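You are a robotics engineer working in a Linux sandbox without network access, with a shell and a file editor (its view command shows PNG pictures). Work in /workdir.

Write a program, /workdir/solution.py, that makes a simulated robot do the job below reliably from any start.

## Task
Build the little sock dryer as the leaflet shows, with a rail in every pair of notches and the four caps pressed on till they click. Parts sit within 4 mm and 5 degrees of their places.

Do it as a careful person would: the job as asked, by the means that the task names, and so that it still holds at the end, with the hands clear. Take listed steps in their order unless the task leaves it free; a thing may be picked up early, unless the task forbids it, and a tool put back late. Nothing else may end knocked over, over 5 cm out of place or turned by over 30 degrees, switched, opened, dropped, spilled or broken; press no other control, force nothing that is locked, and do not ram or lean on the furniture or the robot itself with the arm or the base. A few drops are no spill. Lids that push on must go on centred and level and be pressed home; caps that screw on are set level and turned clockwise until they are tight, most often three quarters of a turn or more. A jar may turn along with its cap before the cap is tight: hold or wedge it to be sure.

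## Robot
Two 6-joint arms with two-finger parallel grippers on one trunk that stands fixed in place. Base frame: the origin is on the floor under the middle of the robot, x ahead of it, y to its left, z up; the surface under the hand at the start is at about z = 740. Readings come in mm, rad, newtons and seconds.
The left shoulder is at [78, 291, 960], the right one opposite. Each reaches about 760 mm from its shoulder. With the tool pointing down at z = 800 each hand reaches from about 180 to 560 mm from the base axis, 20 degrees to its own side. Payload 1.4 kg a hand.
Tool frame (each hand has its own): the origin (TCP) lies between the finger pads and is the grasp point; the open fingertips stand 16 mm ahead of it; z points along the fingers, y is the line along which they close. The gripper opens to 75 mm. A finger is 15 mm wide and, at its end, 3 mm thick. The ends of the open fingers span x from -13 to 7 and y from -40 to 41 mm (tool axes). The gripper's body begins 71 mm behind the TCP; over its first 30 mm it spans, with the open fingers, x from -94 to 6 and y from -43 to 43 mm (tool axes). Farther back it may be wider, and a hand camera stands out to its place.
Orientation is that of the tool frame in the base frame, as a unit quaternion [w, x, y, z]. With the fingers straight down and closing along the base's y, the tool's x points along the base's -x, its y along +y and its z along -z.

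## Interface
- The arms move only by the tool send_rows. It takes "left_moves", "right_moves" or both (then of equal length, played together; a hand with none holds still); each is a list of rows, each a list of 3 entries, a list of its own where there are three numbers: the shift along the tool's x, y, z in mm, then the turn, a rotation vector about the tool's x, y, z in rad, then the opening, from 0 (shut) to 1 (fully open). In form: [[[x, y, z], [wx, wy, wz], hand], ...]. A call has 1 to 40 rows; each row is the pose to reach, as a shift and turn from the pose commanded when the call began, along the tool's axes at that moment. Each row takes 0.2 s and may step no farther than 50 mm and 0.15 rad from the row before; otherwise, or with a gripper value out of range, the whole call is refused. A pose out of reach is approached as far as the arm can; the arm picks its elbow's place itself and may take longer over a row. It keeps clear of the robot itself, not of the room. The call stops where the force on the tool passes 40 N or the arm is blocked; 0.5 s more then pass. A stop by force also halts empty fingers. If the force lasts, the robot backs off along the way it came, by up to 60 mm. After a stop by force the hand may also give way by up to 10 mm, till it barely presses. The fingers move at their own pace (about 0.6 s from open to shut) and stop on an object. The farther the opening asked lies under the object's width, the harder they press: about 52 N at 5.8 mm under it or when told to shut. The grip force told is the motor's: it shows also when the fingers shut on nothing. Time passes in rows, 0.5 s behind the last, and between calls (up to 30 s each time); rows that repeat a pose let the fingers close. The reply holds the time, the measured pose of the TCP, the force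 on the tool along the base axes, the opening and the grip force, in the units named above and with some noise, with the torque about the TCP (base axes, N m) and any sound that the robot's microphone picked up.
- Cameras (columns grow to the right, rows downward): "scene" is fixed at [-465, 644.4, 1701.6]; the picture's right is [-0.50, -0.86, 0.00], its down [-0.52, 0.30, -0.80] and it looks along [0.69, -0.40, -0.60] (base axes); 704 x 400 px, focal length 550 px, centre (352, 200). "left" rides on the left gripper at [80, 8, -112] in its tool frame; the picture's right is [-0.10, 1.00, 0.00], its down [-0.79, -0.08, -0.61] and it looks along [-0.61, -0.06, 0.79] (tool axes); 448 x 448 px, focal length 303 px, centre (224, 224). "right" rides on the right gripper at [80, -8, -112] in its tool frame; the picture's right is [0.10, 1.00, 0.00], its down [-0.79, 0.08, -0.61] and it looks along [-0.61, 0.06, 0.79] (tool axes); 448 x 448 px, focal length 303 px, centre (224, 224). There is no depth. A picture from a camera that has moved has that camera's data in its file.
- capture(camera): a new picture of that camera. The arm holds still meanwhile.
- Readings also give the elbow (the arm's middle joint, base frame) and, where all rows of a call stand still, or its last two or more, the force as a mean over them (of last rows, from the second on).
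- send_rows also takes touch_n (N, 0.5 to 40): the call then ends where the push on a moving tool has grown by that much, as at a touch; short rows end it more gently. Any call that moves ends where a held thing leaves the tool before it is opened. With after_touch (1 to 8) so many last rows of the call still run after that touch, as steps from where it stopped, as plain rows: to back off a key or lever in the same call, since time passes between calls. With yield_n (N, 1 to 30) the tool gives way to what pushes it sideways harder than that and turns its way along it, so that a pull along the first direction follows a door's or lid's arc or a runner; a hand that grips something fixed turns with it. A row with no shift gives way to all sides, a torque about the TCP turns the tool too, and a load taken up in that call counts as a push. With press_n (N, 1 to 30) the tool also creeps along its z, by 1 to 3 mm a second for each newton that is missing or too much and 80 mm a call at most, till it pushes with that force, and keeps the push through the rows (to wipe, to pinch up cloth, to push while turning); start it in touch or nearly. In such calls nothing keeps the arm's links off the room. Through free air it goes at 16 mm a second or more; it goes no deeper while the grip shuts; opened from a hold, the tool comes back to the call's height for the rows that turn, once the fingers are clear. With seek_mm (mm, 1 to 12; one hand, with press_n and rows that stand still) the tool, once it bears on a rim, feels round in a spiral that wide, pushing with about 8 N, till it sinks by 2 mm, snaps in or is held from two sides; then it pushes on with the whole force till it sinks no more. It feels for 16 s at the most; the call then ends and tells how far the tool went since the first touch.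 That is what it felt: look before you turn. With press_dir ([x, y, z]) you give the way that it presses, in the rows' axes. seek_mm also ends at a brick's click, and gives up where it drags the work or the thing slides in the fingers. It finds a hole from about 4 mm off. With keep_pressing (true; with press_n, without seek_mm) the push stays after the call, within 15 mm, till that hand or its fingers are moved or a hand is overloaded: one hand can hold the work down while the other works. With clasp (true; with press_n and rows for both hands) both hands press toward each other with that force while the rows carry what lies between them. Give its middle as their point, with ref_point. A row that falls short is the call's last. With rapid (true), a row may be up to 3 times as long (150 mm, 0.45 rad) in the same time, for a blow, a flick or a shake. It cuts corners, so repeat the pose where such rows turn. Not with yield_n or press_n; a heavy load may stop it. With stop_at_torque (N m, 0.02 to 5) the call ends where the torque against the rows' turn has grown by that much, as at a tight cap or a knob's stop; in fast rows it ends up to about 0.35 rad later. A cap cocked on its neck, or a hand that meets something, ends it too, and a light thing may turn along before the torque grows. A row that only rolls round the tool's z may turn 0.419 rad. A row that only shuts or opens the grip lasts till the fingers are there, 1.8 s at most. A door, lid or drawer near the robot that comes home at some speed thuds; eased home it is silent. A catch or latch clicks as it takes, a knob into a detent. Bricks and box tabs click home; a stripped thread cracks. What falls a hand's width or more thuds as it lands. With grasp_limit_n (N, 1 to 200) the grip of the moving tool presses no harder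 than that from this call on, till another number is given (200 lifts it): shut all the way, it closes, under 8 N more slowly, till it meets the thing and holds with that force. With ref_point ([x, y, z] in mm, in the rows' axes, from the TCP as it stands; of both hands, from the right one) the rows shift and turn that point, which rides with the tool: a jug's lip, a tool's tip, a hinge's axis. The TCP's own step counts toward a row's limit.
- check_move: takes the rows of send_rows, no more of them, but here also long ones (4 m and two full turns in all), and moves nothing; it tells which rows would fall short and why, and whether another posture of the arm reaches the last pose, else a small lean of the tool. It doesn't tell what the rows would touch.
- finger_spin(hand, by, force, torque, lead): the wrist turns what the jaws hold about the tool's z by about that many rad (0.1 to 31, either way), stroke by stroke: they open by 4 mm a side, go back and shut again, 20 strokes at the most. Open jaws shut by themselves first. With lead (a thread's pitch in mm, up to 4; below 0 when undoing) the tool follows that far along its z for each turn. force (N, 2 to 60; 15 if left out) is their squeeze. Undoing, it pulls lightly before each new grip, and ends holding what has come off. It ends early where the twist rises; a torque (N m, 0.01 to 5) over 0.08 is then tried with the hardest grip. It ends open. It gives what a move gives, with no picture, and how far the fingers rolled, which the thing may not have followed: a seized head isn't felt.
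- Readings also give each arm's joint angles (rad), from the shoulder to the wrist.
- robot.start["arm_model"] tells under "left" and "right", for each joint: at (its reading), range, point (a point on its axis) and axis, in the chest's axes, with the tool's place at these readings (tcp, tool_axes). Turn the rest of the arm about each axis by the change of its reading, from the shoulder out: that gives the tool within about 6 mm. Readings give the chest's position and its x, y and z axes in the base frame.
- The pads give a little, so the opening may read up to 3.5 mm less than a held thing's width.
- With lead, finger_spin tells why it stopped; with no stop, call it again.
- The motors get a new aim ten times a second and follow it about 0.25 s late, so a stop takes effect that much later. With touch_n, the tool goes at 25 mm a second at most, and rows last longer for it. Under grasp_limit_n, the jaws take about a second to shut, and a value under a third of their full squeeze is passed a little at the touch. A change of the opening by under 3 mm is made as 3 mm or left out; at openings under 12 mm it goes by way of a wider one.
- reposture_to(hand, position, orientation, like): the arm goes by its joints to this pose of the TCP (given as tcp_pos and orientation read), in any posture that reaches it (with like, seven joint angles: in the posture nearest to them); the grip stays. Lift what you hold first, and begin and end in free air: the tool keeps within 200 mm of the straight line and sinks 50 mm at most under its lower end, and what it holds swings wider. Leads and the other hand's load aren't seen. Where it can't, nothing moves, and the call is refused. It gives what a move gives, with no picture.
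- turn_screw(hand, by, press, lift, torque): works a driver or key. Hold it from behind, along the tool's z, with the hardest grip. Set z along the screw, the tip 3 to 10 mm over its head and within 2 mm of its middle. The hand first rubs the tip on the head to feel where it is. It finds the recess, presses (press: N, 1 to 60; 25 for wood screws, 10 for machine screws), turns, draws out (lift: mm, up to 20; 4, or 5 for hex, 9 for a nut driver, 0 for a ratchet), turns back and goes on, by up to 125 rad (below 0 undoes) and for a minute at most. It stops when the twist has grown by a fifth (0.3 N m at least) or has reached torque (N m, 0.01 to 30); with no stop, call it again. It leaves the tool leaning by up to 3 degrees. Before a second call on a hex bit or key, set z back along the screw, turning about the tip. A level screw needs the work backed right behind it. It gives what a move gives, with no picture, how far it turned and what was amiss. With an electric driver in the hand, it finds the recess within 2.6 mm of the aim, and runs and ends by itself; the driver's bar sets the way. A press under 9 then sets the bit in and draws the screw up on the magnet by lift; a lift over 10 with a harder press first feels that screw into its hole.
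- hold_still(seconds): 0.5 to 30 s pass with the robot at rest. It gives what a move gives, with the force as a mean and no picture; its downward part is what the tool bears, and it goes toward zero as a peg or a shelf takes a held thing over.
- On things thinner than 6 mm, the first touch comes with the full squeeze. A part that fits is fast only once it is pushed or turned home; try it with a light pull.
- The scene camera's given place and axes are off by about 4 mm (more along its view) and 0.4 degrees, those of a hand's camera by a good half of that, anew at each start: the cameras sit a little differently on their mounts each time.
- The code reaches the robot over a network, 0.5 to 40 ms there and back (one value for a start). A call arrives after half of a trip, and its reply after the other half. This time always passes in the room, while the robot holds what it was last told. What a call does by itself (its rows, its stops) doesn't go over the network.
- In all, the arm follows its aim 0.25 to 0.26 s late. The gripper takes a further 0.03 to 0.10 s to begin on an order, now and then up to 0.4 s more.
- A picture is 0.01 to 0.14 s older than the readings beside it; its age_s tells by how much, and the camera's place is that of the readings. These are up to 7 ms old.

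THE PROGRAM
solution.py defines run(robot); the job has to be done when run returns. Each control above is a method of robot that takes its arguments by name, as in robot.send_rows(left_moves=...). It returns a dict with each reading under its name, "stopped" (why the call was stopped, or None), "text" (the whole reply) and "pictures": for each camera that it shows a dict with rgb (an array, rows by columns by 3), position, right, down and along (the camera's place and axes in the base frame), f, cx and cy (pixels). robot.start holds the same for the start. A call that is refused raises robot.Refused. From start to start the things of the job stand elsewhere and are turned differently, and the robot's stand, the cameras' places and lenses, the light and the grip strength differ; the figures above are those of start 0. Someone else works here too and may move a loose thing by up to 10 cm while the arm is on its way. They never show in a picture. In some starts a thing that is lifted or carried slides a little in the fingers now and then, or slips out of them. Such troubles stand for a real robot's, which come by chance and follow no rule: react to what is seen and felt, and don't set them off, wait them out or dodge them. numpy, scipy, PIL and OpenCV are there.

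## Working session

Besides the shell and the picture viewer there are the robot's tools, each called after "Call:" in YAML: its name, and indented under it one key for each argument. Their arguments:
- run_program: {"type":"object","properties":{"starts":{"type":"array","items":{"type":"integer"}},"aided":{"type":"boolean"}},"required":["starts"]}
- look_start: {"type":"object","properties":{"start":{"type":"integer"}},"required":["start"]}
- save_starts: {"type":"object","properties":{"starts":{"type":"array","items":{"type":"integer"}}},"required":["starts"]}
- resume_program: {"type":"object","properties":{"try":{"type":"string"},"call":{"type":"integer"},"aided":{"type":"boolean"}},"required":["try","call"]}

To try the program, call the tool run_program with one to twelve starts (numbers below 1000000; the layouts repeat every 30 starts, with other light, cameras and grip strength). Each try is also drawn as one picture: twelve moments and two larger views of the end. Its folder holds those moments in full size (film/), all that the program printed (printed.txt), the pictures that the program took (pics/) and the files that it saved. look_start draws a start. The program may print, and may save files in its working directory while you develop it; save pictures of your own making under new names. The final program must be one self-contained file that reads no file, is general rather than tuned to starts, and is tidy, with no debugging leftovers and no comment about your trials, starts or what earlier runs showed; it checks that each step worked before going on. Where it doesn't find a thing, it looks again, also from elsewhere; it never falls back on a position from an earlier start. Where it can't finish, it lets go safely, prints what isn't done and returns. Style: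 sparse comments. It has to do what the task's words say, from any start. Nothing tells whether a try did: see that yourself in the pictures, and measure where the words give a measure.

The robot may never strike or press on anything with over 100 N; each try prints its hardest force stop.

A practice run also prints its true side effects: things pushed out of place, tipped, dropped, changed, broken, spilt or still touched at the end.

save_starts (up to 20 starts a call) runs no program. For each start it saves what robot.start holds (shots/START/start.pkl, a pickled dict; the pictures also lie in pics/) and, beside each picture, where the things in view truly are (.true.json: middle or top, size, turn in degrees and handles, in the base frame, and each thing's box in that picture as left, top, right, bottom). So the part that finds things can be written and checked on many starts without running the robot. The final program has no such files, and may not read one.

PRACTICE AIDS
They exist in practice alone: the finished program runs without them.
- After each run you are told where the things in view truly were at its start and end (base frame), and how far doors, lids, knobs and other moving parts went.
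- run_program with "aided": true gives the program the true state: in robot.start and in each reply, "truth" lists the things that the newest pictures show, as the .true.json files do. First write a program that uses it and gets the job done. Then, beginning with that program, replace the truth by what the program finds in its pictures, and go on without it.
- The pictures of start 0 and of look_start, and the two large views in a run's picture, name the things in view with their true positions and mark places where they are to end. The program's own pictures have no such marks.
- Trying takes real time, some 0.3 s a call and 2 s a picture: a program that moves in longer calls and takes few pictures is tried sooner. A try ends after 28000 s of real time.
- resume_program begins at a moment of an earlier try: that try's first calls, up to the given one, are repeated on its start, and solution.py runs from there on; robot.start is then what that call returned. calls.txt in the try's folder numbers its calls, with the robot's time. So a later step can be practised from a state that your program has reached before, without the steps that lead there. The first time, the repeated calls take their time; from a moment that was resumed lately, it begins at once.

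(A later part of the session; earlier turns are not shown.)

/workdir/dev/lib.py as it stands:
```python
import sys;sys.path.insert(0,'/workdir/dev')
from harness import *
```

```bash
cd /workdir && cat src/g_plan.py
```

```text
# ---------------------------------------------------------------- grips, seats and plans

def degrees(first, last, step):
    return np.arange(first, last + step / 2, step) * DEG


def pinch(point, closing, pitches, depths):
    """Tool poses that close along the y of the frame closing and have a point so deep between the pads."""
    return np.array([shift(*point) @ closing @ rot(1, pitch) @ DOWN @ rot(2, flip) @ shift(2.5, 0, -depth)
                     for pitch in pitches for depth in depths for flip in (0, PI)])


class Grips:
    """The ways to hold one kind of part, and the turns (twins) that leave the part as it is."""

    def __init__(self, kind, twins, families):
        rows = [(tool, width, width + room, cost + extra)
                for tools, width, rooms, cost in families for tool in tools for room, extra in zip(rooms, (0, 3))]
        tools, width, opening, cost = map(np.array, zip(*rows))
        space, first = Space("left", SHAPES[kind].blocks), len(ROBOT_BLOCKS)
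        keep = np.flatnonzero(space.finger_distance(tools, width + 1, first) > -0.3)
        for back in (0, 8, 20, 40):
            poses = tools[keep] @ shift(z=-back)
            body = np.min([space.distance(c, poses, first) for c in space.clusters[2:5]], 0)
            keep = keep[(space.finger_distance(poses, opening[keep], first) > 0.7) & (body > 12)]
        standoff, left = np.zeros(len(tools)), keep
        for back in range(24, 73, 8):
            standoff[left] = back
            left = left[space.finger_distance(tools[left] @ shift(z=-back), width[left], first) < 13]
        keep = np.setdiff1d(keep, left)
        self.tools, self.width, self.opening, self.cost, self.standoff = (a[keep] for a in (tools, width, opening, cost, standoff))
        self.twins, self.space = twins, space

    def fitting(self, nudge):
        """The grips whose open fingers still go round the part when they are off by a nudge."""
        apart = [self.space.finger_distance(self.tools @ nudge @ shift(z=-back), self.opening, len(ROBOT_BLOCKS)) for back in (0, 8, 20)]
        return np.min(apart, 0) > 0.7


def arm_grips(kind):
    level, across, along = np.eye(4), rot(0, PI / 2), rot(2, PI / 2)
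    spots = {"wide": (57, 78, 98), "narrow": (54, 64)}[kind]
    teeth = {"wide": ((77.5, 26.2), (104.2, 9.6)), "narrow": ((69.2, 9.6),)}[kind]
    families = [(pinch((x, 0, z), level, degrees(-90, 90, 6), (8,)), 12, (18, 9), x / 40 + z / 10) for x in spots for z in (10, 17)]
    families += [(pinch((x, 0, 13), across, degrees(0, 350, 10), (5, 10)), 26, (16, 8), 1 + x / 40) for x in spots]
    families += [(pinch((x, 0, z), along, degrees(-104, 104, 6.5), (8, 12)), width, (4.6,), 9 + z / 10)
                 for x, width in teeth for z in (19, 22, 25)]
    # from behind a lying arm, a finger just clears the floor of the notch
    families += [(pinch((x, 0, NOTCH_FLOOR + (11 + 5.9 * np.sin(lean)) / np.cos(lean)), along, (PI / 2 + lean, -PI / 2 - lean), (7, 9, 11)),
                  width, (4.6,), 9 + 12 * lean) for x, width in teeth for lean in degrees(14, 38, 4)]
    return Grips(kind, rot(2, np.array([0, PI])), families)


def all_grips():
    level, rolls = np.eye(4), degrees(0, 345, 15)
    upright = [(pinch((0, 0, z), level, degrees(0, 170, 10), (depth,)), 16 if z < 115 else 13 if z < 215 else 10, (24,), cost + depth / 6)
               for z, cost in ((90, 1), (135, 0), (165, 0), (198, 0), (232, 1), (242, 2)) for depth in (2, 11)]
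    rail = [(pinch((x, 0, 0), level, degrees(-48, 48, 12), (depth,))[::2], 8, (16,), x / 25 + depth / 6)
            for x in (0, 40, 80) for depth in (6, 12)]
    cap = [(pinch((0, 0, z), level, degrees(0, 180, 10), (depth,)), 2 * CAP_RADIUS, (16, 7), cost)
           for z, depth, cost in ((11, 7, 0), (11, 10, 0.5), (13, 10, 1.5), (8, 10, 1.5), (10, 12.5, 2.5), (15, 12.5, 8), (4, 12.5, 8))]
    base = [(pinch((x, 0, 9.1), level, degrees(-45, 45, 15), (10,)), 12, (20,), abs(x) / 20) for x in (-60, 0, 60)]
    base += [(pinch((x, y, 33), rot(2, turn), degrees(-45, 45, 15), (10,)), 25.7, (16,), 6)
             for x in (-FOOT_X, FOOT_X) for y in (-SOCKET_Y, SOCKET_Y) for turn in degrees(0, 160, 20)]
    return {"upright": Grips("upright", rot(2, rolls), upright), "cap": Grips("cap", rot(2, rolls), cap),
            "rail": Grips("rail", np.concatenate([rot(0, rolls), rot(0, rolls) @ rot(2, PI)]), rail),
            "base": Grips("base", level[None], base), "wide": arm_grips("wide"), "narrow": arm_grips("narrow")}


GRIPS = all_grips()
LYING = rot(1, PI / 2)
RESTS = {"base": [np.eye(4)], "rail": [shift(z=6.3)], "upright": [shift(-125, 0, 8) @ rot(1, PI / 2 + 0.004)],
         "cap": [np.eye(4), shift(-9.5, 0, CAP_RADIUS) @ LYING, shift(z=CAP_HEIGHT) @ rot(1, PI)]}
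RESTS["wide"] = RESTS["narrow"] = [np.eye(4), shift(0, 13, 11.4) @ rot(0, PI / 2), shift(z=ARM_HEIGHT) @ rot(0, PI)]
# how a part may be let go, and how it then comes to rest
RELEASES = {kind: [(rest, rest) for rest in rests] for kind, rests in RESTS.items()}
RELEASES["cap"] += [(shift(z=height) @ rot(1, pitch * DEG) @ shift(z=-9.5), RESTS["cap"][int(pitch > 45)])
                    for pitch, height in ((15, 11.3), (65, 11.6), (115, 11.6))]


class Seat:
    """Where a part belongs: its key points meet points of the parts in one or two other seats, coming down their z.
    Gates are the heights over the seat at which it has to be lined up to get on."""

    def __init__(self, kind, supports, keys, gates, force, above=None):
        self.kind, self.supports, self.keys = kind, supports, np.array(keys, float)
        self.gates, self.force, self.above = gates, force, above or gates[0] + 26
        self.part = None

    @property
    def holders(self):
        return [(seat.part, point) for seat, point in self.supports]

    def points(self, height):
        return np.array([apply(holder.pose, np.add(point, (0, 0, height))) for holder, point in self.holders])

    def pose(self, height=0.0):
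        points, pose = self.points(height), self.holders[0][0].pose.copy()
        if len(points) == 2:
            x = unit(points[1] - points[0])
            y = unit(np.cross(pose[:3, 2] + self.holders[1][0].pose[:3, 2], x))
            pose[:3, :3] = np.c_[x, y, np.cross(x, y)]
        pose[:3, 3] = points.mean(0) - pose[:3, :3] @ self.keys.mean(0)
        return pose

    def offsets(self, part):
        return apply(inv(self.pose()) @ part.pose, self.keys) - self.keys

    def height(self, part):
        return self.offsets(part)[:, 2].mean()

    def top(self, part):
        return self.offsets(part)[:, 2].max()

    def entered(self, part):
        """Whether a part is past the first gate."""
        upright = self.kind == "rail" or part.pose[2, 2] > 0.97
        return upright and (norm(self.offsets(part)[:, :2]) < 5.5).all() and -7 < self.top(part) < self.gates[0] - 3

    def holds(self, part):
        return part.clicked if self.kind == "cap" else self.entered(part) and self.top(part) < 5


class Spot:
    """A place on the table or the board where a part can be put down."""
    above, force, holders = 35.0, 0.0, ()

    def __init__(self, kind, pose, rest):
        self.kind, self.final, self.rest = kind, pose, rest

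    def pose(self, height=0.0):
        return shift(z=height) @ self.final

    def height(self, part):
        return part.middle[2] - apply(self.final, part.shape.middle)[2]


def rate(space, kind, pose, carried, force=0.0, some=None, nudge=np.eye(4)):
    """Cost of each twin and grip to take or leave a part at a pose and hold it at the poses carried; inf where it fails."""
    grips = GRIPS[kind]
    shape = len(grips.twins), len(grips.tools)
    t, g = np.nonzero(np.ones(shape, bool) if some is None else np.broadcast_to(some, shape))
    tools, cost = grips.twins[t] @ grips.tools[g] @ nudge, np.zeros(len(t))
    stages = [(pose, back, grips.opening) for back in (0, 1, 0.4)] + [(at, 0, grips.width) for at in carried[::-1]]
    for solid in (False, True):
        for k, (at, back, gap) in enumerate(stages):
            if not len(t):
                break
            q = ik(space.hand, at @ tools @ shift(z=-back * grips.standoff[g]), 0.06)
            good = reachable(q)
            if solid:
                fingers, rest, _ = space.clearances(q, gap[g]).T
                good = (fingers > 0.5) & (rest > 5)
                limit = np.minimum(q - LOWEST, HIGHEST - q).min(1)
                cost = cost + (0.5 * np.maximum(4 - fingers, 0) + 0.25 * np.maximum(18 - rest, 0) + 6 * np.maximum(0.25 - limit, 0)
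                               + 3 * np.maximum(-0.65 - q[:, 2], 0) + 0.4 * q[:, 4] ** 2) * 3 / len(stages)
                if k == 0:
                    cost += force / 25 * (jacobian(space.hand, q)[:, 2] ** 2 / STIFFNESS).sum(1)
            t, g, tools, cost = t[good], g[good], tools[good], cost[good]
    out = np.full(shape, np.inf)
    out[t, g] = cost
    return out


def lift_of(part):
    return 52.0 if part.kind == "upright" and part.pose[2, 2] > 0.9 else 30.0


class Move:
    """One pick and place by one hand."""

    def __init__(self, hand, part, seat, taking, leaving):
        grips = GRIPS[part.kind]
        costs = taking.min(0) + leaving.min(0) + grips.cost + part.shunned
        self.hand, self.part, self.seat, self.index = hand, part, seat, costs.argmin()
        self.cost = costs[self.index]
        self.from_twin, self.to_twin = (grips.twins[c[:, self.index].argmin()] for c in (taking, leaving))
        self.grip, self.width = grips.tools[self.index], grips.width[self.index]
        self.opening, self.standoff = grips.opening[self.index], grips.standoff[self.index]
        self.origin, self.nudge = part.pose, np.eye(4)

    def shun(self):
        """Makes this grip and those like it less welcome."""
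        tools = GRIPS[self.part.kind].tools
        apart = norm(untwist(inv(self.grip) @ tools) * (1, 1, 1, 50, 50, 50))
        self.part.shunned = self.part.shunned + 1 + 4 * np.exp(-(apart / 20) ** 2)


def cheapest(moves):
    return min((m for m in moves if m and m.cost < np.inf), key=lambda m: m.cost, default=None)


class Planner:
    def __init__(self, world):
        self.world = world

    def spaces(self, part):
        blocks = self.world.blocks([part])
        return {hand: Space(hand, blocks + arm_blocks(other, PARKED[other], 75.0), horizon=18.0) for hand, other in OTHER.items()}

    @staticmethod
    def takings(part, spaces, nudge=np.eye(4)):
        some, lifted = GRIPS[part.kind].fitting(nudge), shift(z=lift_of(part)) @ part.pose
        costs = {hand: rate(spaces[hand], part.kind, part.pose, [lifted], 0, some, nudge) for hand in HANDS}
        return {hand: cost for hand, cost in costs.items() if np.isfinite(cost).any()}

    @staticmethod
    def leaving(space, seat, taking=None):
        some = None if taking is None else np.isfinite(taking).any(0)
        heights = np.linspace(0, seat.above, int(seat.above / 45) + 2)[1:]
        return rate(space, seat.kind, seat.pose(), [seat.pose(h) for h in heights], seat.force, some)

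    def direct(self, parts, seat):
        moves = []
        for part in parts:
            spaces = self.spaces(part)
            for hand, taking in self.takings(part, spaces).items():
                moves.append(Move(hand, part, seat, taking, self.leaving(spaces[hand], seat, taking)))
        return cheapest(moves)

    def regrip(self, part, seat):
        """The move that takes hold of a part that has entered its seat but is not home."""
        moves = []
        for hand, space in self.spaces(part).items():
            costs = rate(space, part.kind, part.pose, [shift(z=12) @ part.pose, seat.pose()], 2 * seat.force)
            moves.append(Move(hand, part, seat, costs, costs))
        return cheapest(moves)

    def spots(self, part, count, releases, room=14.0):
        """Free places, at random, for a part."""
        world, shape = self.world, part.shape
        places = shift(*RNG.uniform((200, -450), (620, 500), (count, 2)).T, TABLE) @ rot(2, RNG.uniform(-PI, PI, count))
        pairs = places[:, None] @ RNG.choice(releases, count)
        pairs = pairs[world.on_table(apply(pairs[:, 0], shape.balls[:, :3]), 18).all(1)]
        on_board = apply(inv(world.board.pose) @ pairs[:, 0], shape.balls[:, :3])
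        raised = (np.abs(on_board[..., :2] - (0, 95)) < (145, 110)).all((1, 2))
        pairs = shift(z=BOARD_TOP * raised)[:, None] @ pairs
        others = world.blocks([part, world.board], table=False) + moved(world.board.pose, world.board.shape.blocks[1:])
        plate = moved(world.board.pose, world.board.shape.blocks[:1])
        apart = [Space("left", blocks, horizon=room + 1).distance(Cluster(6, shape.balls), pairs[:, 0]) > room for blocks in (others, plate)]
        return [Spot(part.kind, *pair) for pair in pairs[apart[0] & (apart[1] | raised)]]

    def relay(self, part, seat, tries, surcharge, nudge=np.eye(4)):
        """The first of two moves that bring a part to its seat by way of the table."""
        spaces, moves = self.spaces(part), []
        takings = self.takings(part, spaces, nudge)
        if not takings:
            return None
        leavings = {hand: self.leaving(spaces[hand], seat) for hand in HANDS}
        for spot in self.spots(part, 30 * tries, RELEASES[part.kind])[:tries]:
            first = cheapest(Move(hand, part, spot, t, self.leaving(spaces[hand], spot, t)) for hand, t in takings.items())
            if first:
                resting = Spot(part.kind, spot.rest, spot.rest)
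                then = cheapest(Move(hand, part, seat, self.leaving(spaces[hand], resting, t), t) for hand, t in leavings.items())
                first.cost += surcharge + (then.cost if then else 200 + 20 * (1 - spot.rest[2, 2]))
                first.nudge = nudge
                moves.append(first)
        return cheapest(moves)

    def way_out(self, move):
        """A move that puts down the part of a move that failed, with the grip as it is."""
        part, grips = move.part, GRIPS[move.part.kind]
        space, only = self.spaces(part)[move.hand], np.arange(len(grips.tools)) == move.index
        held, standing = np.where(only, 0, np.inf)[None], [(np.eye(4), np.eye(4))] * (part.kind == "upright")
        for releases, room in ((RELEASES[part.kind], 14), (RELEASES[part.kind] + standing, 7)):
            spots = self.spots(part, 6000, releases, room)[:200] + [Spot(part.kind, move.origin, move.origin)] * (part.kind == "rail")
            if out := cheapest(Move(move.hand, part, spot, held, self.leaving(space, spot, held)) for spot in spots):
                out.seat.final = out.seat.final @ out.to_twin @ inv(move.to_twin)
                out.to_twin = move.to_twin
                return out
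        return None

    def plan(self, parts, seat, relays):
        """The next move toward filling a seat, for which so many parts have been put down on the way already."""
        if seat.entered(parts[0]):
            return self.regrip(parts[0], seat)
        best, surcharge = self.direct(parts, seat), 9 + 12 * relays
        parts = sorted(parts, key=lambda p: p.shunned.sum())
        for tries, some, enough in ((80, parts[:2], 7), (120, parts[:2], 25), (200, parts, 200)):
            if best is None or best.cost > surcharge + enough:
                best = cheapest([best] + [self.relay(part, seat, tries, surcharge) for part in some])
        for scale in np.linspace(0.3, 1, 80):  # where no proper grip has room, a skewed one pulls the part into line
            if best is None:
                skew = twist(scale * RNG.uniform(-1, 1, 6) * (7, 5, 0, 28 * DEG, 0, 28 * DEG))
                best = cheapest(self.relay(part, seat, 80, surcharge, shift(z=10 - 2 * scale) @ skew @ shift(z=-10)) for part in parts)
        return best

    def building_site(self):
        """The move that slides the base to where both hands work best, or None if it stands well enough."""
        world, base = self.world, self.world.base
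        builder, helper = (min(HANDS, key=lambda hand: norm(ROOT[hand] - p.middle)) for p in (world.board, world.tray))

        def awkwardness(pose):
            feet = apply(pose, [(-FOOT_X, 0, 0), (FOOT_X, 0, 0)])[:, :2] - ROOT[builder][:2]
            askew = np.abs(unit(feet) @ pose[:2, 0])
            return (((np.maximum(norm(feet) + 130 * askew ** 2 - 450, 0) + np.maximum(380 - norm(feet), 0)) / 60) ** 2).sum() + (
                max(norm(pose[:2, 3] - ROOT[helper][:2]) - 440, 0) / 40) ** 2

        spaces, balls, now = self.spaces(base), Cluster(6, base.shape.balls), awkwardness(base.pose)
        around = Space("left", world.blocks([base], table=False), horizon=12.0)
        least, moves = around.distance(balls, base.pose[None])[0] - 0.5, []
        for spot in sorted(self.spots(base, 20000, RELEASES["base"]), key=lambda s: awkwardness(s.final)):
            if len(moves) >= 20 or awkwardness(spot.final) > now - 1:
                break
            way = between(base.pose, spot.final, 12)
            if abs(untwist(inv(way[0]) @ way[-1])[5]) < 100 * DEG and around.distance(balls, way).min() > least:
                for hand, space in spaces.items():
                    taking = rate(space, "base", base.pose, way[3::3])
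                    move = Move(hand, base, spot, taking, rate(space, "base", spot.final, [], 0, np.isfinite(taking)))
                    move.cost = 0.1 * move.cost + awkwardness(spot.final)
                    moves += [move] * int(move.cost < np.inf)
        return cheapest(moves)


def leaflet(base):
    """The seats, step by step."""
    def arms(kind):
        keys = [(-SOCKET_Y, 0, 0), (SOCKET_Y, 0, 0)]
        gates = [z - SHOULDER[kind] for z in (UPRIGHT_LENGTH, SHOULDER["narrow"]) if z > SHOULDER[kind]]
        return [Seat(kind, [(s, (0, 0, SHOULDER[kind])) for s in pair], keys, gates, 3) for pair in (sockets[:2], sockets[2:])]

    def rails(pair):
        tops = UPRIGHT_LENGTH - SHOULDER[pair[0].kind]
        return [Seat("rail", [(s, (x, 0, NOTCH_FLOOR + 4)) for s in pair], [(-FOOT_X, 0, 0), (FOOT_X, 0, 0)],
                     [ARM_HEIGHT - NOTCH_FLOOR], 3, tops + 20 if x == 0 else None) for x in NOTCHES[pair[0].kind]]

    footing = Seat("base", [], [(0, 0, 0)], [0], 0)
    footing.part = base
    sockets = [Seat("upright", [(footing, (x, y, SOCKET_FLOOR))], [(0, 0, 0)], [SOCKET_TOP - SOCKET_FLOOR], 8)
               for x in (-FOOT_X, FOOT_X) for y in (-SOCKET_Y, SOCKET_Y)]
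    wide, narrow = arms("wide"), arms("narrow")
    caps = [Seat("cap", [(s, (0, 0, UPRIGHT_LENGTH - CAP_DEPTH))], [(0, 0, 0)], [CAP_DEPTH], 28) for s in sockets]
    return [sockets, wide, rails(wide), narrow, caps, rails(narrow)]
```

```bash
cd /workdir && cat src/f_world.py src/e_arm.py
```

```text
# ---------------------------------------------------------------- where the parts are

GOOD_MATCH = 0.5


def spread_about(point, shifts, turns):
    """Covariance of a part's twist for independent shifts of, and turns about, one of its points."""
    about = adjoint(shift_by(point))
    return about @ np.diag(np.r_[np.broadcast_to(shifts, 3), np.broadcast_to(turns, 3) * DEG] ** 2.0) @ about.T


def loose_spread(shape, scale=1.0):
    return spread_about(shape.middle, 4 * scale, np.array([8, 1, 1] if shape.size > 50 else [12, 12, 0.1]).clip(2.5) * scale)


class Part:
    """A thing whose pose is kept relative to its parent: the table (None), an arm or another part."""

    def __init__(self, kind, estimate):
        self.kind, self.shape, self.estimate = kind, SHAPES[kind], estimate
        self.slot = estimate.add(np.zeros(6), np.zeros(6))
        self.parent, self.local, self.known = None, np.eye(4), False
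        self.seat, self.match, self.seen, self.credit = None, None, 0.0, 0
        self.sure, self.blocking, self.clicked = False, False, False
        self.shunned = np.zeros(1)

    def locate(self):
        local = self.local @ twist(self.estimate.mean[self.slot])
        slopes = np.zeros((6, len(self.estimate.mean)))
        if self.parent is not None:
            pose, slopes = self.parent.locate()
            local, slopes = pose @ local, adjoint(inv(local)) @ slopes
        slopes[:, self.slot] += np.eye(6)
        return local, slopes

    @property
    def pose(self):
        local = self.local @ twist(self.estimate.mean[self.slot])
        return local if self.parent is None else self.parent.pose @ local

    @property
    def middle(self):
        return apply(self.pose, self.shape.middle)

    @property
    def missed(self):
        """Whether the last picture should have shown it and did not."""
        return self.match is not None and self.match < 0.4 and self.seen > 45

    @property
    def found(self):
        return self.match is not None and self.match > GOOD_MATCH

    def fold(self):
        self.local = self.local @ twist(self.estimate.mean[self.slot])
        self.estimate.mean[self.slot] = 0

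    def put(self, parent, local, cov):
        self.parent, self.local, self.known = parent, local, True
        self.estimate.fade(self.slot, 0, cov)

    def loosen(self, cov):
        self.estimate.cov[self.slot, self.slot] += cov

    def attach(self, parent):
        """Hands the part to another parent; its pose and the doubt about it stay."""
        local, slopes = self.locate()
        if parent is not None:
            pose, parent_slopes = parent.locate()
            local = inv(pose) @ local
            slopes = slopes - adjoint(inv(local)) @ parent_slopes
        self.parent, self.local = parent, local
        self.estimate.mean[self.slot] = 0
        cov = self.estimate.cov
        cov[self.slot] = slopes @ cov
        cov[:, self.slot] = cov @ slopes.T


def relative(locate_a, locate_b):
    """Pose of b in a's frame, and the slopes of its twist."""
    (a, slopes_a), (b, slopes_b) = locate_a, locate_b
    pose = inv(a) @ b
    return pose, slopes_b - adjoint(inv(pose)) @ slopes_a


def stacked(evidence):
    """Joins (slopes, information, pull) of several parts."""
    slopes, infos, pulls = zip(*evidence)
    return np.vstack(slopes), block_diag(*infos), np.concatenate(pulls)


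# kept clear, from where the board first stood: the low things beside the board and the tall ones behind the parts
SURROUNDINGS = [block(-140, 220, -500, -119, -20, 108), block(245, 700, 330, 1200, -20, 290)]


class World:
    def __init__(self, robot):
        self.robot, self.estimate = robot, Estimate()
        self.arms = {hand: Arm(robot, hand, self.estimate) for hand in HANDS}
        for hand, other in OTHER.items():
            self.arms[hand].partner = self.arms[other]
        counts = {"base": 1, "board": 1, "tray": 1, "upright": 4, "wide": 2, "narrow": 2, "rail": 8, "cap": 4}
        self.parts = [Part(kind, self.estimate) for kind, count in counts.items() for _ in range(count)]
        self.base, self.board, self.tray = self.parts[:3]
        self.front_edge, self.site = 300.0, None

    def of_kind(self, *kinds):
        return [p for p in self.parts if p.kind in kinds]

    def scene(self, without=()):
        return [(p.pose, p.shape) for p in self.parts if p.known and p not in without]

    def blocks(self, without=(), table=True):
        out = [block(-2000, 2000, -2000, 2000, TABLE - 100, TABLE)] * table
        out += [block(330, 2000, -2000, 2000, TABLE, 1005)] if self.site is None else moved(self.site, SURROUNDINGS)
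        for part in self.parts:
            if (part.known or part.blocking) and part not in without:
                out += moved(part.pose, part.shape.blocks)
        return out

    def bare_table(self):
        return None if self.site is None else ((self.front_edge, self.site[1, 3] - 130), self.site[:2, 3] + (300, 1000))

    def on_table(self, points, margin):
        return points[..., 0] > self.front_edge + margin

    def screens(self, arm, q=None):
        other = arm.partner
        links = other.blocks[:6]
        return [(arm.locate(q)[0], hand_shape(arm.gap)), (other.pose, hand_shape(other.gap)),
                (np.eye(4), block_shape(links[:4] + links[5:] + ROBOT_BLOCKS[:1]))]

    def picture(self, arm):
        view = View(self.robot.capture(camera=arm.hand)["pictures"][arm.hand])
        nudge = damped_solve(jacobian(arm.hand, arm.q), pose_error(fk(arm.hand, arm.q), view.pose @ inv(arm.mount)))
        arm.q = arm.q + nudge
        view.arm, view.state = arm, (arm.q, arm.slack, arm.gap)
        return self.aim(view)

    def aim(self, view):
        view.pose, view.screens, view.bare_table = view.arm.locate_camera()[0], self.screens(view.arm), self.bare_table()
        return view

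    def review(self, view, ignore=()):
        with view.arm.as_at(view):
            return self.observe(view.arm, view, ignore)

    def observe(self, arm, view=None, ignore=()):
        """Takes a picture and corrects the estimate with every known part that it shows."""
        view = self.aim(view) if view else self.picture(arm)
        for part in set(self.parts) - set(ignore):
            part.match, part.seen = None, 0.0
        parts = [p for p in self.parts if p.known and p not in ignore]
        start = self.estimate.mean.copy()
        for _ in range(3):
            evidence = self.converge(arm, view, parts, start)
            doubtful = [p for p in evidence if not p.found]
            parts = [p for p in evidence if p not in doubtful]
            if all(np.trace(slopes.T @ info @ slopes @ self.estimate.cov) < 1 for slopes, info, _ in map(evidence.get, doubtful)):
                break
            self.estimate.mean = start.copy()
        self.estimate.mean = start
        if parts:
            self.estimate.absorb(*stacked(map(evidence.get, parts)))
        for part in self.parts:
            part.fold()
            part.credit += int(part.found) - int(part.missed)
        dbg_view(self, arm, self.aim(view))
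        return self.aim(view)

    def calibrate_mount(self, arm, view):
        """Finds the open fingertips in a picture, and so where the camera sits on the hand."""
        tips = Part("fingertips", self.estimate)
        tips.put(arm, np.eye(4), spread_about((0, 0, 10), 0.2, 0.1))
        bare = copy.copy(view)
        bare.screens = []
        evidence = self.converge(arm, bare, [tips], start := self.estimate.mean.copy())
        self.estimate.mean = start
        if evidence and tips.match > 0.55:
            self.estimate.absorb(*evidence[tips])
        dbg("mount", arm.hand, tips.match, self.estimate.mean[arm.mount_fault][:3])
        self.estimate.drop_last(6)

    def in_view(self, arm, view, parts):
        view.pose = arm.locate_camera()[0]
        view.screens[:1] = [(arm.pose, shape) for _, shape in view.screens[:1]]
        outlines = view.outlines([(p.pose, p.shape) for p in parts], self.scene()) if parts else []
        return {p: o for p, o in zip(parts, outlines) if o.length > 30}

    def converge(self, arm, view, parts, start):
        est = self.estimate
        outlines, hints, cov = self.in_view(arm, view, parts), [], est.cov
        for part in sorted(outlines, key=lambda p: -outlines[p].length * (1 + (p.shape.colour == BLUE).mean())):
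            pose, slopes = relative(arm.locate_camera(), part.locate())
            spread = outlines[part].spread(pose, slopes @ cov @ slopes.T)
            if spread > 2.0:
                self.in_view(arm, view, [])
                found = align(part.shape, part.pose, slopes @ cov @ slopes.T, [view], self.scene([part]), int(np.clip(100 * spread, 400, 2500)))
                info = outlines[part].information(pose, 0.05)[0]
                hints.append((slopes, info, info @ (untwist(inv(part.pose) @ found) + slopes @ (est.mean - start))))
                slopes, info, pull = stacked(hints)
                gain = est.gain(slopes, info)
                est.mean, cov = start + gain @ pull, est.cov - gain @ info @ slopes @ est.cov
        evidence = {}
        for step, reach in enumerate((5, 4, 3, 2, 2)):
            if step == 3 or (step == 0 and hints):
                outlines = self.in_view(arm, view, parts)
            camera, evidence = arm.locate_camera(), {}
            for part, outline in outlines.items():
                pose, slopes = relative(camera, part.locate())
                info, pull = outline.evidence(pose, reach)
                evidence[part] = slopes, info, pull + info @ slopes @ (est.mean - start)
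                part.match, part.seen = outline.match, outline.length
            if evidence:
                slopes, info, pull = stacked(evidence.values())
                est.mean = start + est.gain(slopes, info) @ pull
        return evidence
# ---------------------------------------------------------------- the arms: errors and motion

class Trouble(Exception):
    """A step did not go as planned; the caller may look again and retry."""


class Stopped(Trouble):
    """The robot ended a move early."""


class Moved(Trouble):
    """The base, the board or the tray is not where it was."""

    def __init__(self, holder):
        super().__init__(f"the {holder.kind} was moved")
        self.holder = holder


class Estimate:
    """One Gaussian over the arms' errors and the parts' poses."""

    def __init__(self):
        self.mean, self.cov = np.zeros(0), np.zeros((0, 0))

    def add(self, mean, sigma):
        slot = slice(len(self.mean), len(self.mean) + len(mean))
        self.mean = np.r_[self.mean, mean]
        self.cov = np.pad(self.cov, (0, len(mean)))
        self.cov[slot, slot] = np.diag(np.square(sigma))
        return slot

    def drop_last(self, count):
        self.mean, self.cov = self.mean[:-count], self.cov[:-count, :-count]

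    def fade(self, slot, keep, noise):
        self.mean[slot] *= keep
        self.cov[slot] *= keep
        self.cov[:, slot] *= keep
        self.cov[slot, slot] += noise

    def gain(self, slopes, info):
        """Kalman gain, to be applied to an information vector."""
        across = self.cov @ slopes.T
        return across @ np.linalg.inv(np.eye(len(info)) + info @ slopes @ across)

    def absorb(self, slopes, info, pull=None):
        gain = self.gain(slopes, info)
        if pull is not None:
            self.mean += gain @ pull
        self.cov -= gain @ info @ slopes @ self.cov
        self.cov = (self.cov + self.cov.T) / 2


STIFFNESS = np.array([80, 80, 80, 10, 10, 10]) * 1e3  # N mm / rad
FRICTION_LAG = np.array([6, 19, 16, 15, 14, 11]) * 1e-3
STEP_NOISE = np.array([1.3, 3, 3, 2.8, 2.2, 2.5]) * 1e-3
MASSES = ((1, (0, 0, 132), 1.4), (2, (125, 0, 50), 1.0), (3, (35, 0, -50), 0.46), (4, (0, 0, -25), 0.4), (5, (0, 0, -80), 0.7))
JOINT_TWISTS = 6 * np.arange(6) + 9 + np.array(AXES)
SUBSETS = (np.arange(1, 64)[:, None] >> np.arange(6)) % 2 == 1


def gravity_torque(f):
    torque = np.zeros(6)
    for k, centre, mass in MASSES:
        moments = np.cross(apply(f[k], centre) - f[:k + 1, :3, 3], [0, 0, -9.81e-3 * mass])
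        torque[:k + 1] += (moments * f[np.arange(k + 1), :3, AXES[:k + 1]]).sum(1)
    return torque


def pose_error(have, want):
    """Shift and turn, in world axes, that take one pose to another."""
    return np.r_[want[:3, 3] - have[:3, 3], have[:3, :3] @ untwist(inv(have) @ want)[3:]]


def damped_solve(slopes, error):
    scale = np.array([1, 1, 1, 150, 150, 150.0])
    a = slopes * scale[:, None]
    return np.linalg.solve(a.T @ a + 25 * np.eye(6), a.T @ (error * scale))


def lever_weights(tool, points, vertical, turn):
    """Maps a pose error at the TCP to the errors (mm) that matter: those of some points, and the turn."""
    rows = [np.diag([1, 1, vertical]) @ np.c_[np.eye(3), np.cross(p - tool[:3, 3], np.eye(3))] for p in points]
    return np.vstack([np.vstack(rows) / np.sqrt(len(rows)), np.c_[np.zeros((3, 3)), turn * np.eye(3)]])


class Arm:
    """Drives one arm by its joints and tells where its tool truly is."""

    def __init__(self, robot, hand, estimate):
        self.robot, self.hand, self.estimate = robot, hand, estimate
        links = np.tile([0.9] * 3 + [0.003] * 3, 7)
        links[:3] = 3
        links[JOINT_TWISTS] = 0.01, 0.012, 0.015, 0.02, 0.025, 0.06
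        # link faults, backlash, sag under gravity, what is left over in this posture, the camera's mount
        mean = np.r_[np.zeros(42), np.array([-2.4, -1, -0.3, -0.8, -1.1, -0.6, 0, 0.7, 1, 6, 0, 0]) * 1e-3, np.zeros(12)]
        sigma = np.r_[links, np.array([0.8] * 6 + [0, 0.4, 0.8, 2, 2, 0] + [1.8] * 6) * 1e-3, [2.2] * 3, [0.004] * 3]
        self.slot = estimate.add(mean, sigma)
        self.leftover, self.mount_fault = (slice(self.slot.start + k, self.slot.start + k + 6) for k in (54, 60))
        self.slack, self.lag = np.zeros(6), np.tile(FRICTION_LAG, (2, 1))
        self.opening, self.load, self.load_width = 75.0, None, 0.0
        self.partner, self.synced = None, False
        self.q = self.command = self.joints(robot.start)
        self.note(robot.start)
        view = View(robot.start["pictures"][hand])
        self.mount, self.f, self.centre = inv(fk(hand, self.q)) @ view.pose, view.f, view.centre

    def joints(self, reply):
        """Motor angles, sharpened with the finer reading of the tool's pose."""
        r, s = reply[self.hand + "_joint angles"], SIDE[self.hand]
        q = np.array([-s * r[0], r[1], r[3] - PI / 2, r[4] - PI / 2, s * (r[5] - PI / 2), s * r[6]])
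        tool = shift_by(reply[self.hand + "_tcp_pos"])
        tool[:3, :3] = Rotation.from_quat(np.roll(reply[self.hand + "_orientation"], -1)).as_matrix()
        scale = np.array([0.01] * 3 + [1] * 3)
        a = jacobian(self.hand, q) * scale[:, None]
        return q + np.linalg.solve(a.T @ a + np.eye(6), a.T @ (pose_error(fk(self.hand, q), tool) * scale))

    def note(self, reply):
        q = self.joints(reply)
        step, lead = q - self.q, self.command - q
        slack = np.clip(self.slack + np.where(np.abs(step) > 8e-4, step, 0) / 0.0025, -1, 1)
        slack = np.where((np.abs(lead) > 0.5 * FRICTION_LAG) & (np.abs(step) > 0.01), np.sign(lead), slack)
        keep = np.exp(-max(norm(step) - 0.002, 0) / 0.35)
        noise = 0.0018 ** 2 * (1 - keep ** 2) + (np.array([5, 2, 2, 2, 2, 2]) * 1e-4 * (slack - self.slack)) ** 2
        self.estimate.fade(self.leftover, keep, np.diag(noise + 1e-8))
        self.q, self.slack, self.readings = q, slack, list(reply[self.hand + "_joint angles"])
        self.gap, self.force = reply[self.hand + "_finger_gap"], np.array(reply[self.hand + "_contact_force"])

    def locate(self, q=None):
        """True pose of the tool, and its slopes against the estimate."""
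        q = self.q if q is None else q
        x = self.estimate.mean[self.slot]
        features = np.array([self.slack, gravity_torque(frames(self.hand, q)), np.ones(6)])
        faults = x[:42].copy()
        faults[JOINT_TWISTS] += (x[42:60].reshape(3, 6) * features).sum(0)
        faults = twist(faults.reshape(7, 6))
        chain = [shift(*ROOT[self.hand]) @ faults[0]]
        for j in range(6):
            chain.append(chain[-1] @ LINKS[j] @ rot(AXES[j], q[j]) @ faults[j + 1])
        tool = chain[-1] @ FLANGE
        links = np.hstack([adjoint(m) for m in inv(tool) @ np.array(chain)])
        slopes = np.zeros((6, len(self.estimate.mean)))
        slopes[:, self.slot] = np.hstack([links] + [links[:, JOINT_TWISTS] * f for f in features] + [np.zeros((6, 6))])
        return tool, slopes

    @property
    def pose(self):
        return self.locate()[0]

    def locate_camera(self, q=None):
        tool, slopes = self.locate(q)
        mount = self.mount @ twist(self.estimate.mean[self.mount_fault])
        slopes = adjoint(inv(mount)) @ slopes
        slopes[:, self.mount_fault] = np.eye(6)
        return tool @ mount, slopes

    @contextmanager
    def as_at(self, view):
        """Lets the estimate think that the arm still stands as it did for an earlier view."""
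        def switch(state):
            self.q, self.slack, self.gap = state
            self.estimate.fade(self.leftover, 0, 0.002 ** 2 * np.eye(6))
        now = self.q, self.slack, self.gap
        switch(view.state)
        yield
        switch(now)

    def bias(self, q):
        """What a faultless arm would have to add to the motor angles q to stand as this one does."""
        return damped_solve(jacobian(self.hand, q), pose_error(fk(self.hand, q), self.locate(q)[0]))

    @property
    def posture(self):
        return self.q + self.bias(self.q)

    @property
    def blocks(self):
        return arm_blocks(self.hand, self.posture, self.gap)

    def motors(self, postures):
        postures = np.array(postures)
        ends = [self.bias(q - self.bias(q)) for q in postures[[0, -1]]]
        return postures - np.linspace(ends[0], ends[1], len(postures))

    @property
    def dropped(self):
        return self.load is not None and self.gap < 0.5 * self.load_width

    def check_loads(self):
        for arm in (self, self.partner):
            if arm.dropped:
                raise Trouble(f"the {arm.load.kind} slipped out of the fingers")

    def lose_command(self):
        self.command, self.synced = self.q, False

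    def call(self, control, **arguments):
        try:
            reply = getattr(self.robot, control)(**arguments)
        except self.robot.Refused as refusal:
            self.lose_command()
            raise Trouble(f"the {self.hand} arm was refused a move ({refusal})")
        self.note(reply)
        self.partner.gap = reply[self.partner.hand + "_finger_gap"]
        if reply["stopped"]:  # a stop resets the aim of both arms
            self.partner.note(reply)
            self.partner.lose_command()
        if self.load and self.load.kind == "cap" and any(sound in str(reply.get("heard")) for sound in ("snap", "click")):
            self.load.clicked = True
        dbg_reply(reply)
        return reply

    def sync(self):
        """Makes the pose that the robot commands known again."""
        tool, self.command = fk(self.hand, self.q), self.q
        orientation = np.roll(Rotation.from_matrix(tool[:3, :3]).as_quat(), 1)
        self.call("reposture_to", hand=self.hand, position=tool[:3, 3].tolist(), orientation=orientation.tolist(), like=self.readings)
        self.synced = True

    def send(self, commands):
        """Plays motor commands as rows."""
        self.check_loads()
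        if not self.synced:
            self.sync()
        rows = [self.command]
        for command in np.clip(commands, LOWEST, HIGHEST):
            step = untwist(inv(fk(self.hand, rows[-1])) @ fk(self.hand, command))
            rows += list(np.linspace(rows[-1], command, int(max(norm(step[:3]) / 46, norm(step[3:]) / 0.14)) + 2)[1:])
        for k in range(1, len(rows), 40):
            chunk = np.array(rows[k:k + 40])
            moves = [[m[:3].tolist(), m[3:].tolist(), self.opening / 75]
                     for m in untwist(inv(fk(self.hand, self.command)) @ fk(self.hand, chunk))]
            self.command = chunk[-1]
            reply = self.call("send_rows", **{self.hand + "_moves": moves})
            stopped = reply["stopped"] or next((key for key in reply if key.startswith(self.hand + " hand out of reach")), None)
            if stopped:
                self.lose_command()
            self.check_loads()
            if stopped:
                raise Stopped(f"the {self.hand} arm was stopped ({stopped})")

    def lead(self, way):
        return (self.lag[0] - self.lag[1]) / 2 + way * (self.lag[0] + self.lag[1]) / 2

    def follow(self, goals, push=None, hold=1):
        """Takes the motors through the goals, leading each by its friction; push adds to the last command."""
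        commands, last, way, run = [], self.q, np.zeros(6), np.zeros(6)
        for goal in goals:
            step = np.where(np.abs(goal - last) > 0.0015, goal - last, 0)
            run = np.where(step * way < 0, 0, run) + np.abs(step)
            way, last = np.where(step == 0, way, np.sign(step)), last + step
            commands.append(last + self.lead(way))
        if push is not None:
            commands += list(np.linspace(commands[-1], commands[-1] + push, int(np.abs(push).max() / 0.1) + 2)[1:])
        self.send(commands + commands[-1:] * hold)
        if push is None and np.abs(self.command - self.q).max() > 0.08:
            dbg("NOTE far from command", (self.command - self.q) * 1000)
            self.lose_command()
        elif push is None:
            for side, sign in enumerate((1, -1)):
                seen = np.clip(sign * (self.command - self.q), 0.2 * FRICTION_LAG, 2 * FRICTION_LAG)
                self.lag[side] += 0.6 * (seen - self.lag[side]) * (way == sign)

    def glide(self, tool, pace=8.0, push=None):
        """Moves the tool along a straight line."""
        start = self.pose
        step = untwist(inv(start) @ tool)
        count = int(max(norm(step[:3]) / pace, norm(step[3:]) / 0.05)) + 1
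        line = ik(self.hand, between(start, tool, count))
        if not reachable(line).all():
            raise Trouble(f"the {self.hand} arm cannot reach along its way")
        motors = self.motors(line)
        self.follow((motors + np.linspace(self.q - motors[0], 0, count + 1))[1:], push)

    def give(self, point, force):
        """How far beyond the motors the command has to lie for a force at a point."""
        return force @ jacobian(self.hand, self.posture, point)[:3] / STIFFNESS

    def nudge(self, tool, weights):
        """One small correction by those joints that promise the least error in spite of their stick and slip."""
        a, b = weights @ jacobian(self.hand, self.posture), weights @ pose_error(self.pose, tool)
        some = a * SUBSETS[:, None, :]
        steps = np.linalg.solve(np.swapaxes(some, 1, 2) @ some + 100 * np.eye(6), (b @ some)[..., None])[..., 0]
        scatter = np.where(SUBSETS, STEP_NOISE + np.maximum(0.003 - np.abs(steps), 0), 0)
        cost = norm(steps @ a.T - b) ** 2 + scatter ** 2 @ norm(a.T) ** 2
        self.follow([self.q + steps[cost.argmin()]])

    def settle(self, tool, weights, within, tries=6):
        """Corrects until the weighted error is small; returns what is left."""
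        for attempt in range(tries + 1):
            error = norm(weights @ pose_error(self.pose, tool))
            if error < within * (1 + 0.08 * attempt) or attempt == tries:
                return error
            self.nudge(tool, weights)

    def set_opening(self, opening):
        if abs(opening - self.opening) > 1:
            self.opening = opening
            self.send([self.command] * 2)
```

```bash
cd /workdir && cat dev/devsol.py dev/lg dev/ov.py; sed -n 1,200p dev/harness.py; X='travel|watch|doubt|push|settle|examine|gap|take at' dev/lg 018 44 | grep -n -i -E "cap|TROUBLE" | cut -c1-170 | head -60
```

```text
exec(open('/workdir/dev/lib.py').read())
def run(robot):
    robot,n=begin(robot)
    try:
        B=Builder(robot);G.B=B;G.snap='.';G.limit=1150;G.troubles=9
        try: B.build()
        except Trouble as t: dbg('END trouble',t)
        B.finish();checkpoint(B,'END')
    except BaseException: traceback.print_exc(file=G.out);traceback.print_exc(limit=-2)
#!/bin/sh
# lg RUN START [from to] : overview or detail of a log
f=$(ls -d /workdir/runs/$1_start$2*/ | head -1)log.txt
if [ -z "$3" ]; then grep -E "MOVE|TROUBLE|FORCED|STOPPED|REPLY|STUCK|DROPPED|END|BAD|Error|NOTE" $f | cut -c1-${W:-130}
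else awk -v a=$3 -v b=$4 '{n=substr($1,2)+0} n>=a&&n<=b' $f | grep -v -E "${X:-^$}" | sed 's/  */ /g' | cut -c1-${W:-130}; fi
# ov.py RUN START cols scale n n n  [CROP env]
import sys,glob,os;sys.path.insert(0,'/workdir/dev')
from mont import mont
d='/workdir/runs/%03d_start%s'%(int(sys.argv[1]),sys.argv[2]);fs=[]
for n in sys.argv[5:]:
    a,b=(map(int,n.split('-')) if '-' in n else (int(n),int(n)));fs+=[f for f in sorted(glob.glob(d+'/o*.jpg')) if a<=int(os.path.basename(f)[1:5])<=b]
mont(fs,'/workdir/v/m.png',int(sys.argv[3]),float(sys.argv[4]),tuple(map(int,os.environ['CROP'].split(','))) if 'CROP' in os.environ else None)
"""dev harness: loads src/*.py as module 'core', logs, records replies, checkpoints"""
import os,sys,glob,pickle,time,types,re,traceback
os.environ.setdefault('OMP_NUM_THREADS','1');os.environ.setdefault('OPENBLAS_NUM_THREADS','1')
core=types.ModuleType('core');sys.modules['core']=core
for _f in sorted(glob.glob(os.environ.get('SRC','/workdir/src')+'/[a-y]_*.py')): exec(compile(open(_f).read(),_f,'exec'),core.__dict__)
from core import *
cv2.setNumThreads(1)
np.set_printoptions(precision=1,suppress=True,linewidth=190)
class Abort(BaseException): pass
class G: limit=1000;troubles=8;n=0;pic=0;out=sys.stdout;t0=time.time();clock=0;save=False
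def dbg(*a):
    G.troubles-=a[0]=='TROUBLE'
    print('[%d]'%G.n,*[np.round(x,2) if isinstance(x,float) else x for x in a],file=G.out,flush=True)
def overlay(view,world,sc=2,things=None):
    im=cv2.resize(view.rgb,None,fx=sc,fy=sc,interpolation=cv2.INTER_CUBIC);things=things or world.scene()
    if things:
      for (m,sh),o in zip(things,view.outlines(things,things,500)):
        for p,s in zip((view.pixels(apply(inv(view.pose)@m,o.points))+.5)*sc-.5,o.silhouette): cv2.circle(im,(int(p[0]*4),int(p[1]*4)),3,(255,0,0) if s else (255,255,0),-1,cv2.LINE_AA,2)
    return im
def show(ims,cols=2,f='/workdir/v/m.png'):
    ims=list(ims);ims+=[ims[0]*0]*(-len(ims)%cols);cv2.imwrite(f,np.vstack([np.hstack(ims[i:i+cols]) for i in range(0,len(ims),cols)])[...,::-1])
def name(w,p): return p.kind[:2]+str(w.of_kind(p.kind).index(p))
def dbg_view(w,arm,view):
    dbg('see',arm.hand[0],' '.join('%s:%.2f/%d'%(name(w,p),p.match,p.seen) for p in w.parts if p.match is not None))
    if G.save: cv2.imwrite('o%04d.jpg'%G.n,overlay(view,w)[...,::-1],[1,88])
def dbg_reply(r):
    if r.get('stopped'): dbg('STOPPED',r['stopped'])
    for k in r:
        if k not in('clock','stopped','text','pictures','stops so far') and not re.match('(left|right)(_| joints allow)|chest',k): dbg('REPLY',k,r[k])
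def dbg_fits(fits):
    for pose,share,length,p in fits: core.dbg('guess',p.kind,'%.2f/%d'%(share,length),apply(pose,p.shape.middle),pose[2,:3],'yaw %.0f'%(heading(pose)/DEG))
core.dbg_fits=dbg_fits
def dbg_move(W,m):
    a=m.part.pose@m.from_twin@m.grip;b=m.seat.pose()@m.to_twin@m.grip;ti=lambda x:np.degrees(np.arccos(-x[2,2]))
    dbg('MOVE',m.hand,name(W,m.part),'RELAY' if isinstance(m.seat,Spot) else '','cost %.1f w %.0f tilt %.0f>%.0f'%(m.cost,m.width,ti(a),ti(b)),'at',(m.to_twin@m.grip)[:3,3],'to',m.seat.pose()[:3,3])
core.dbg_move=dbg_move;core.dbg_check=lambda *a:checkpoint(*a)
core.dbg,core.dbg_view,core.dbg_reply=dbg,dbg_view,dbg_reply
class Proxy:
    real=None;rec=None
    def __getstate__(s): return {'x':1}
    def __getattr__(s,k):
        if k.startswith('__'): raise AttributeError(k)
        if k in('start','Refused'): return getattr(Proxy.real,k)
        def f(**a):
            if G.n>G.limit or G.troubles<0: raise Abort
            r=getattr(Proxy.real,k)(**a);G.n+=1;G.clock=r.get('clock',G.clock)
            if Proxy.rec: pickle.dump((G.n,k,a,r),Proxy.rec);Proxy.rec.flush()
            return r
        return f
class Pk(pickle.Pickler):
    def persistent_id(s,o):
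        if isinstance(o,Shape):
            for k,v in SHAPES.items():
                if v is o: return k
class Up(pickle.Unpickler):
    def persistent_load(s,k): return SHAPES[k]
def checkpoint(state,tag=''):
    dbg('CHECKPOINT',tag,'clock %.0f real %.0f cpu %.0f'%(G.clock,time.time()-G.t0,time.process_time()))
    if G.save: Pk(open('ck%04d.pkl'%G.n,'wb')).dump((state,G.n,core.RNG.bit_generator.state))
def restore(f):
    state,G.n,core.RNG.bit_generator.state=Up(open(f,'rb')).load();return state
def begin(robot):
    Proxy.real=robot;Proxy.rec=open('rec.pkl','wb');pickle.dump((0,'start',{},robot.start),Proxy.rec);G.out=open('log.txt','w');G.save=True
    return Proxy(),int(re.search(r'start(\d+)',os.getcwd()).group(1))
_picture=World.picture
def _snap(self,arm):
    view=_picture(self,arm)
    if G.snap and G.B is not None: Pk(open(G.snap+'/s%04d.pkl'%G.n,'wb')).dump((G.B,arm.hand,view.rgb,view.f,view.centre))
    return view
World.picture=_snap;G.snap=None;G.B=None
def snap(run,start,n):
    '''builder as it was just after picture n was taken, the arm and the view'''
    B,hand,rgb,f,c=Up(open('/workdir/runs/%03d_start%d/s%04d.pkl'%(run,start,n),'rb')).load();arm=B.world.arms[hand];G.n=n
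    if not hasattr(B.world,'site'): B.world.site=B.world.board.pose if B.world.board.known else None
    view=View(dict(right=(1,0,0),down=(0,1,0),along=(0,0,1),position=(0,0,0),f=f,cx=c[0]+.5,cy=c[1]+.5,rgb=rgb));view.arm,view.state=arm,(arm.q,arm.slack,arm.gap)
    return B,arm,B.world.aim(view)
def snaps(run,start): return sorted(int(f[-8:-4]) for f in glob.glob('/workdir/runs/%03d_start%d/s[0-9]*.pkl'%(run,start)))
def records(d):
    out=[];f=open(d+'/rec.pkl','rb')
    try:
        while 1: out.append(pickle.load(f))
    except EOFError: return out
exec(open('/workdir/dev/seed.py').read())

def _misfit(self,part):
    h=self.height(part);pose=inv(self.pose(h))@part.pose;o=apply(pose,self.keys.mean(0))-self.keys.mean(0)
    return np.array([o[0],o[1],h,wrap(heading(pose),PI)*(len(self.keys)==2)/DEG,-np.arcsin(pose[2,0])/DEG,np.arcsin(pose[2,1])/DEG*(self.kind!='rail')])
Seat.misfit=_misfit
23:[623] TROUBLE no cap is to be found
24:[695] TROUBLE no cap is to be found
25:[767] TROUBLE no cap is to be found
26:[839] TROUBLE no cap is to be found
27:[911] TROUBLE no cap is to be found
28:[983] TROUBLE no cap is to be found
29:[1055] TROUBLE no cap is to be found
30:[1127] TROUBLE no cap is to be found
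```

```bash
cd /workdir && cp -r src runs/019_src && python3 dev/build.py solution.py && wc -l solution.py && grep -c dbg solution.py; head -40 solution.py; cat dev/build.py
```

```text
2504 lines, longest 148
2503 solution.py
0
"""Builds the little sock dryer with two soft arms and their hand cameras. Units: mm, rad, N."""
import copy
from contextlib import contextmanager, suppress

import cv2
import numpy as np
from scipy.linalg import block_diag
from scipy.spatial.transform import Rotation

PI = np.pi
DEG = PI / 180
RNG = np.random.default_rng(1)
TABLE = 740.0


# ---------------------------------------------------------------- poses (4 x 4, stackable)

def shift(x=0.0, y=0.0, z=0.0):
    x, y, z = np.broadcast_arrays(x, y, z)
    m = np.zeros(x.shape + (4, 4)) + np.eye(4)
    m[..., 0, 3], m[..., 1, 3], m[..., 2, 3] = x, y, z
    return m


def shift_by(v):
    return shift(*np.moveaxis(np.asarray(v, float), -1, 0))


def rot(axis, angle):
    c, s = np.cos(angle), np.sin(angle)
    i, j = (axis + 1) % 3, (axis + 2) % 3
    m = np.zeros(np.shape(angle) + (4, 4)) + np.eye(4)
    m[..., i, i], m[..., i, j], m[..., j, i], m[..., j, j] = c, -s, s, c
    return m


def inv(m):
    out = np.zeros(m.shape) + np.eye(4)
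    out[..., :3, :3] = np.swapaxes(m[..., :3, :3], -1, -2)
    out[..., :3, 3] = -(out[..., :3, :3] @ m[..., :3, 3:])[..., 0]
# joins src into one self-contained file without the dbg statements
import glob,re,ast,sys
parts=[open(f).read().rstrip('\n')+'\n' for f in sorted(glob.glob('/workdir/src/[a-y]_*.py'))]
lines=[l for l in '\n\n'.join(parts).split('\n') if not re.match(r'\s*dbg\w*\(',l)]
src='\n'.join(lines)
ast.parse(src);assert 'dbg' not in src
open(sys.argv[1] if len(sys.argv)>1 else '/workdir/solution.py','w').write(src);print(len(lines),'lines, longest',max(map(len,lines)))
```

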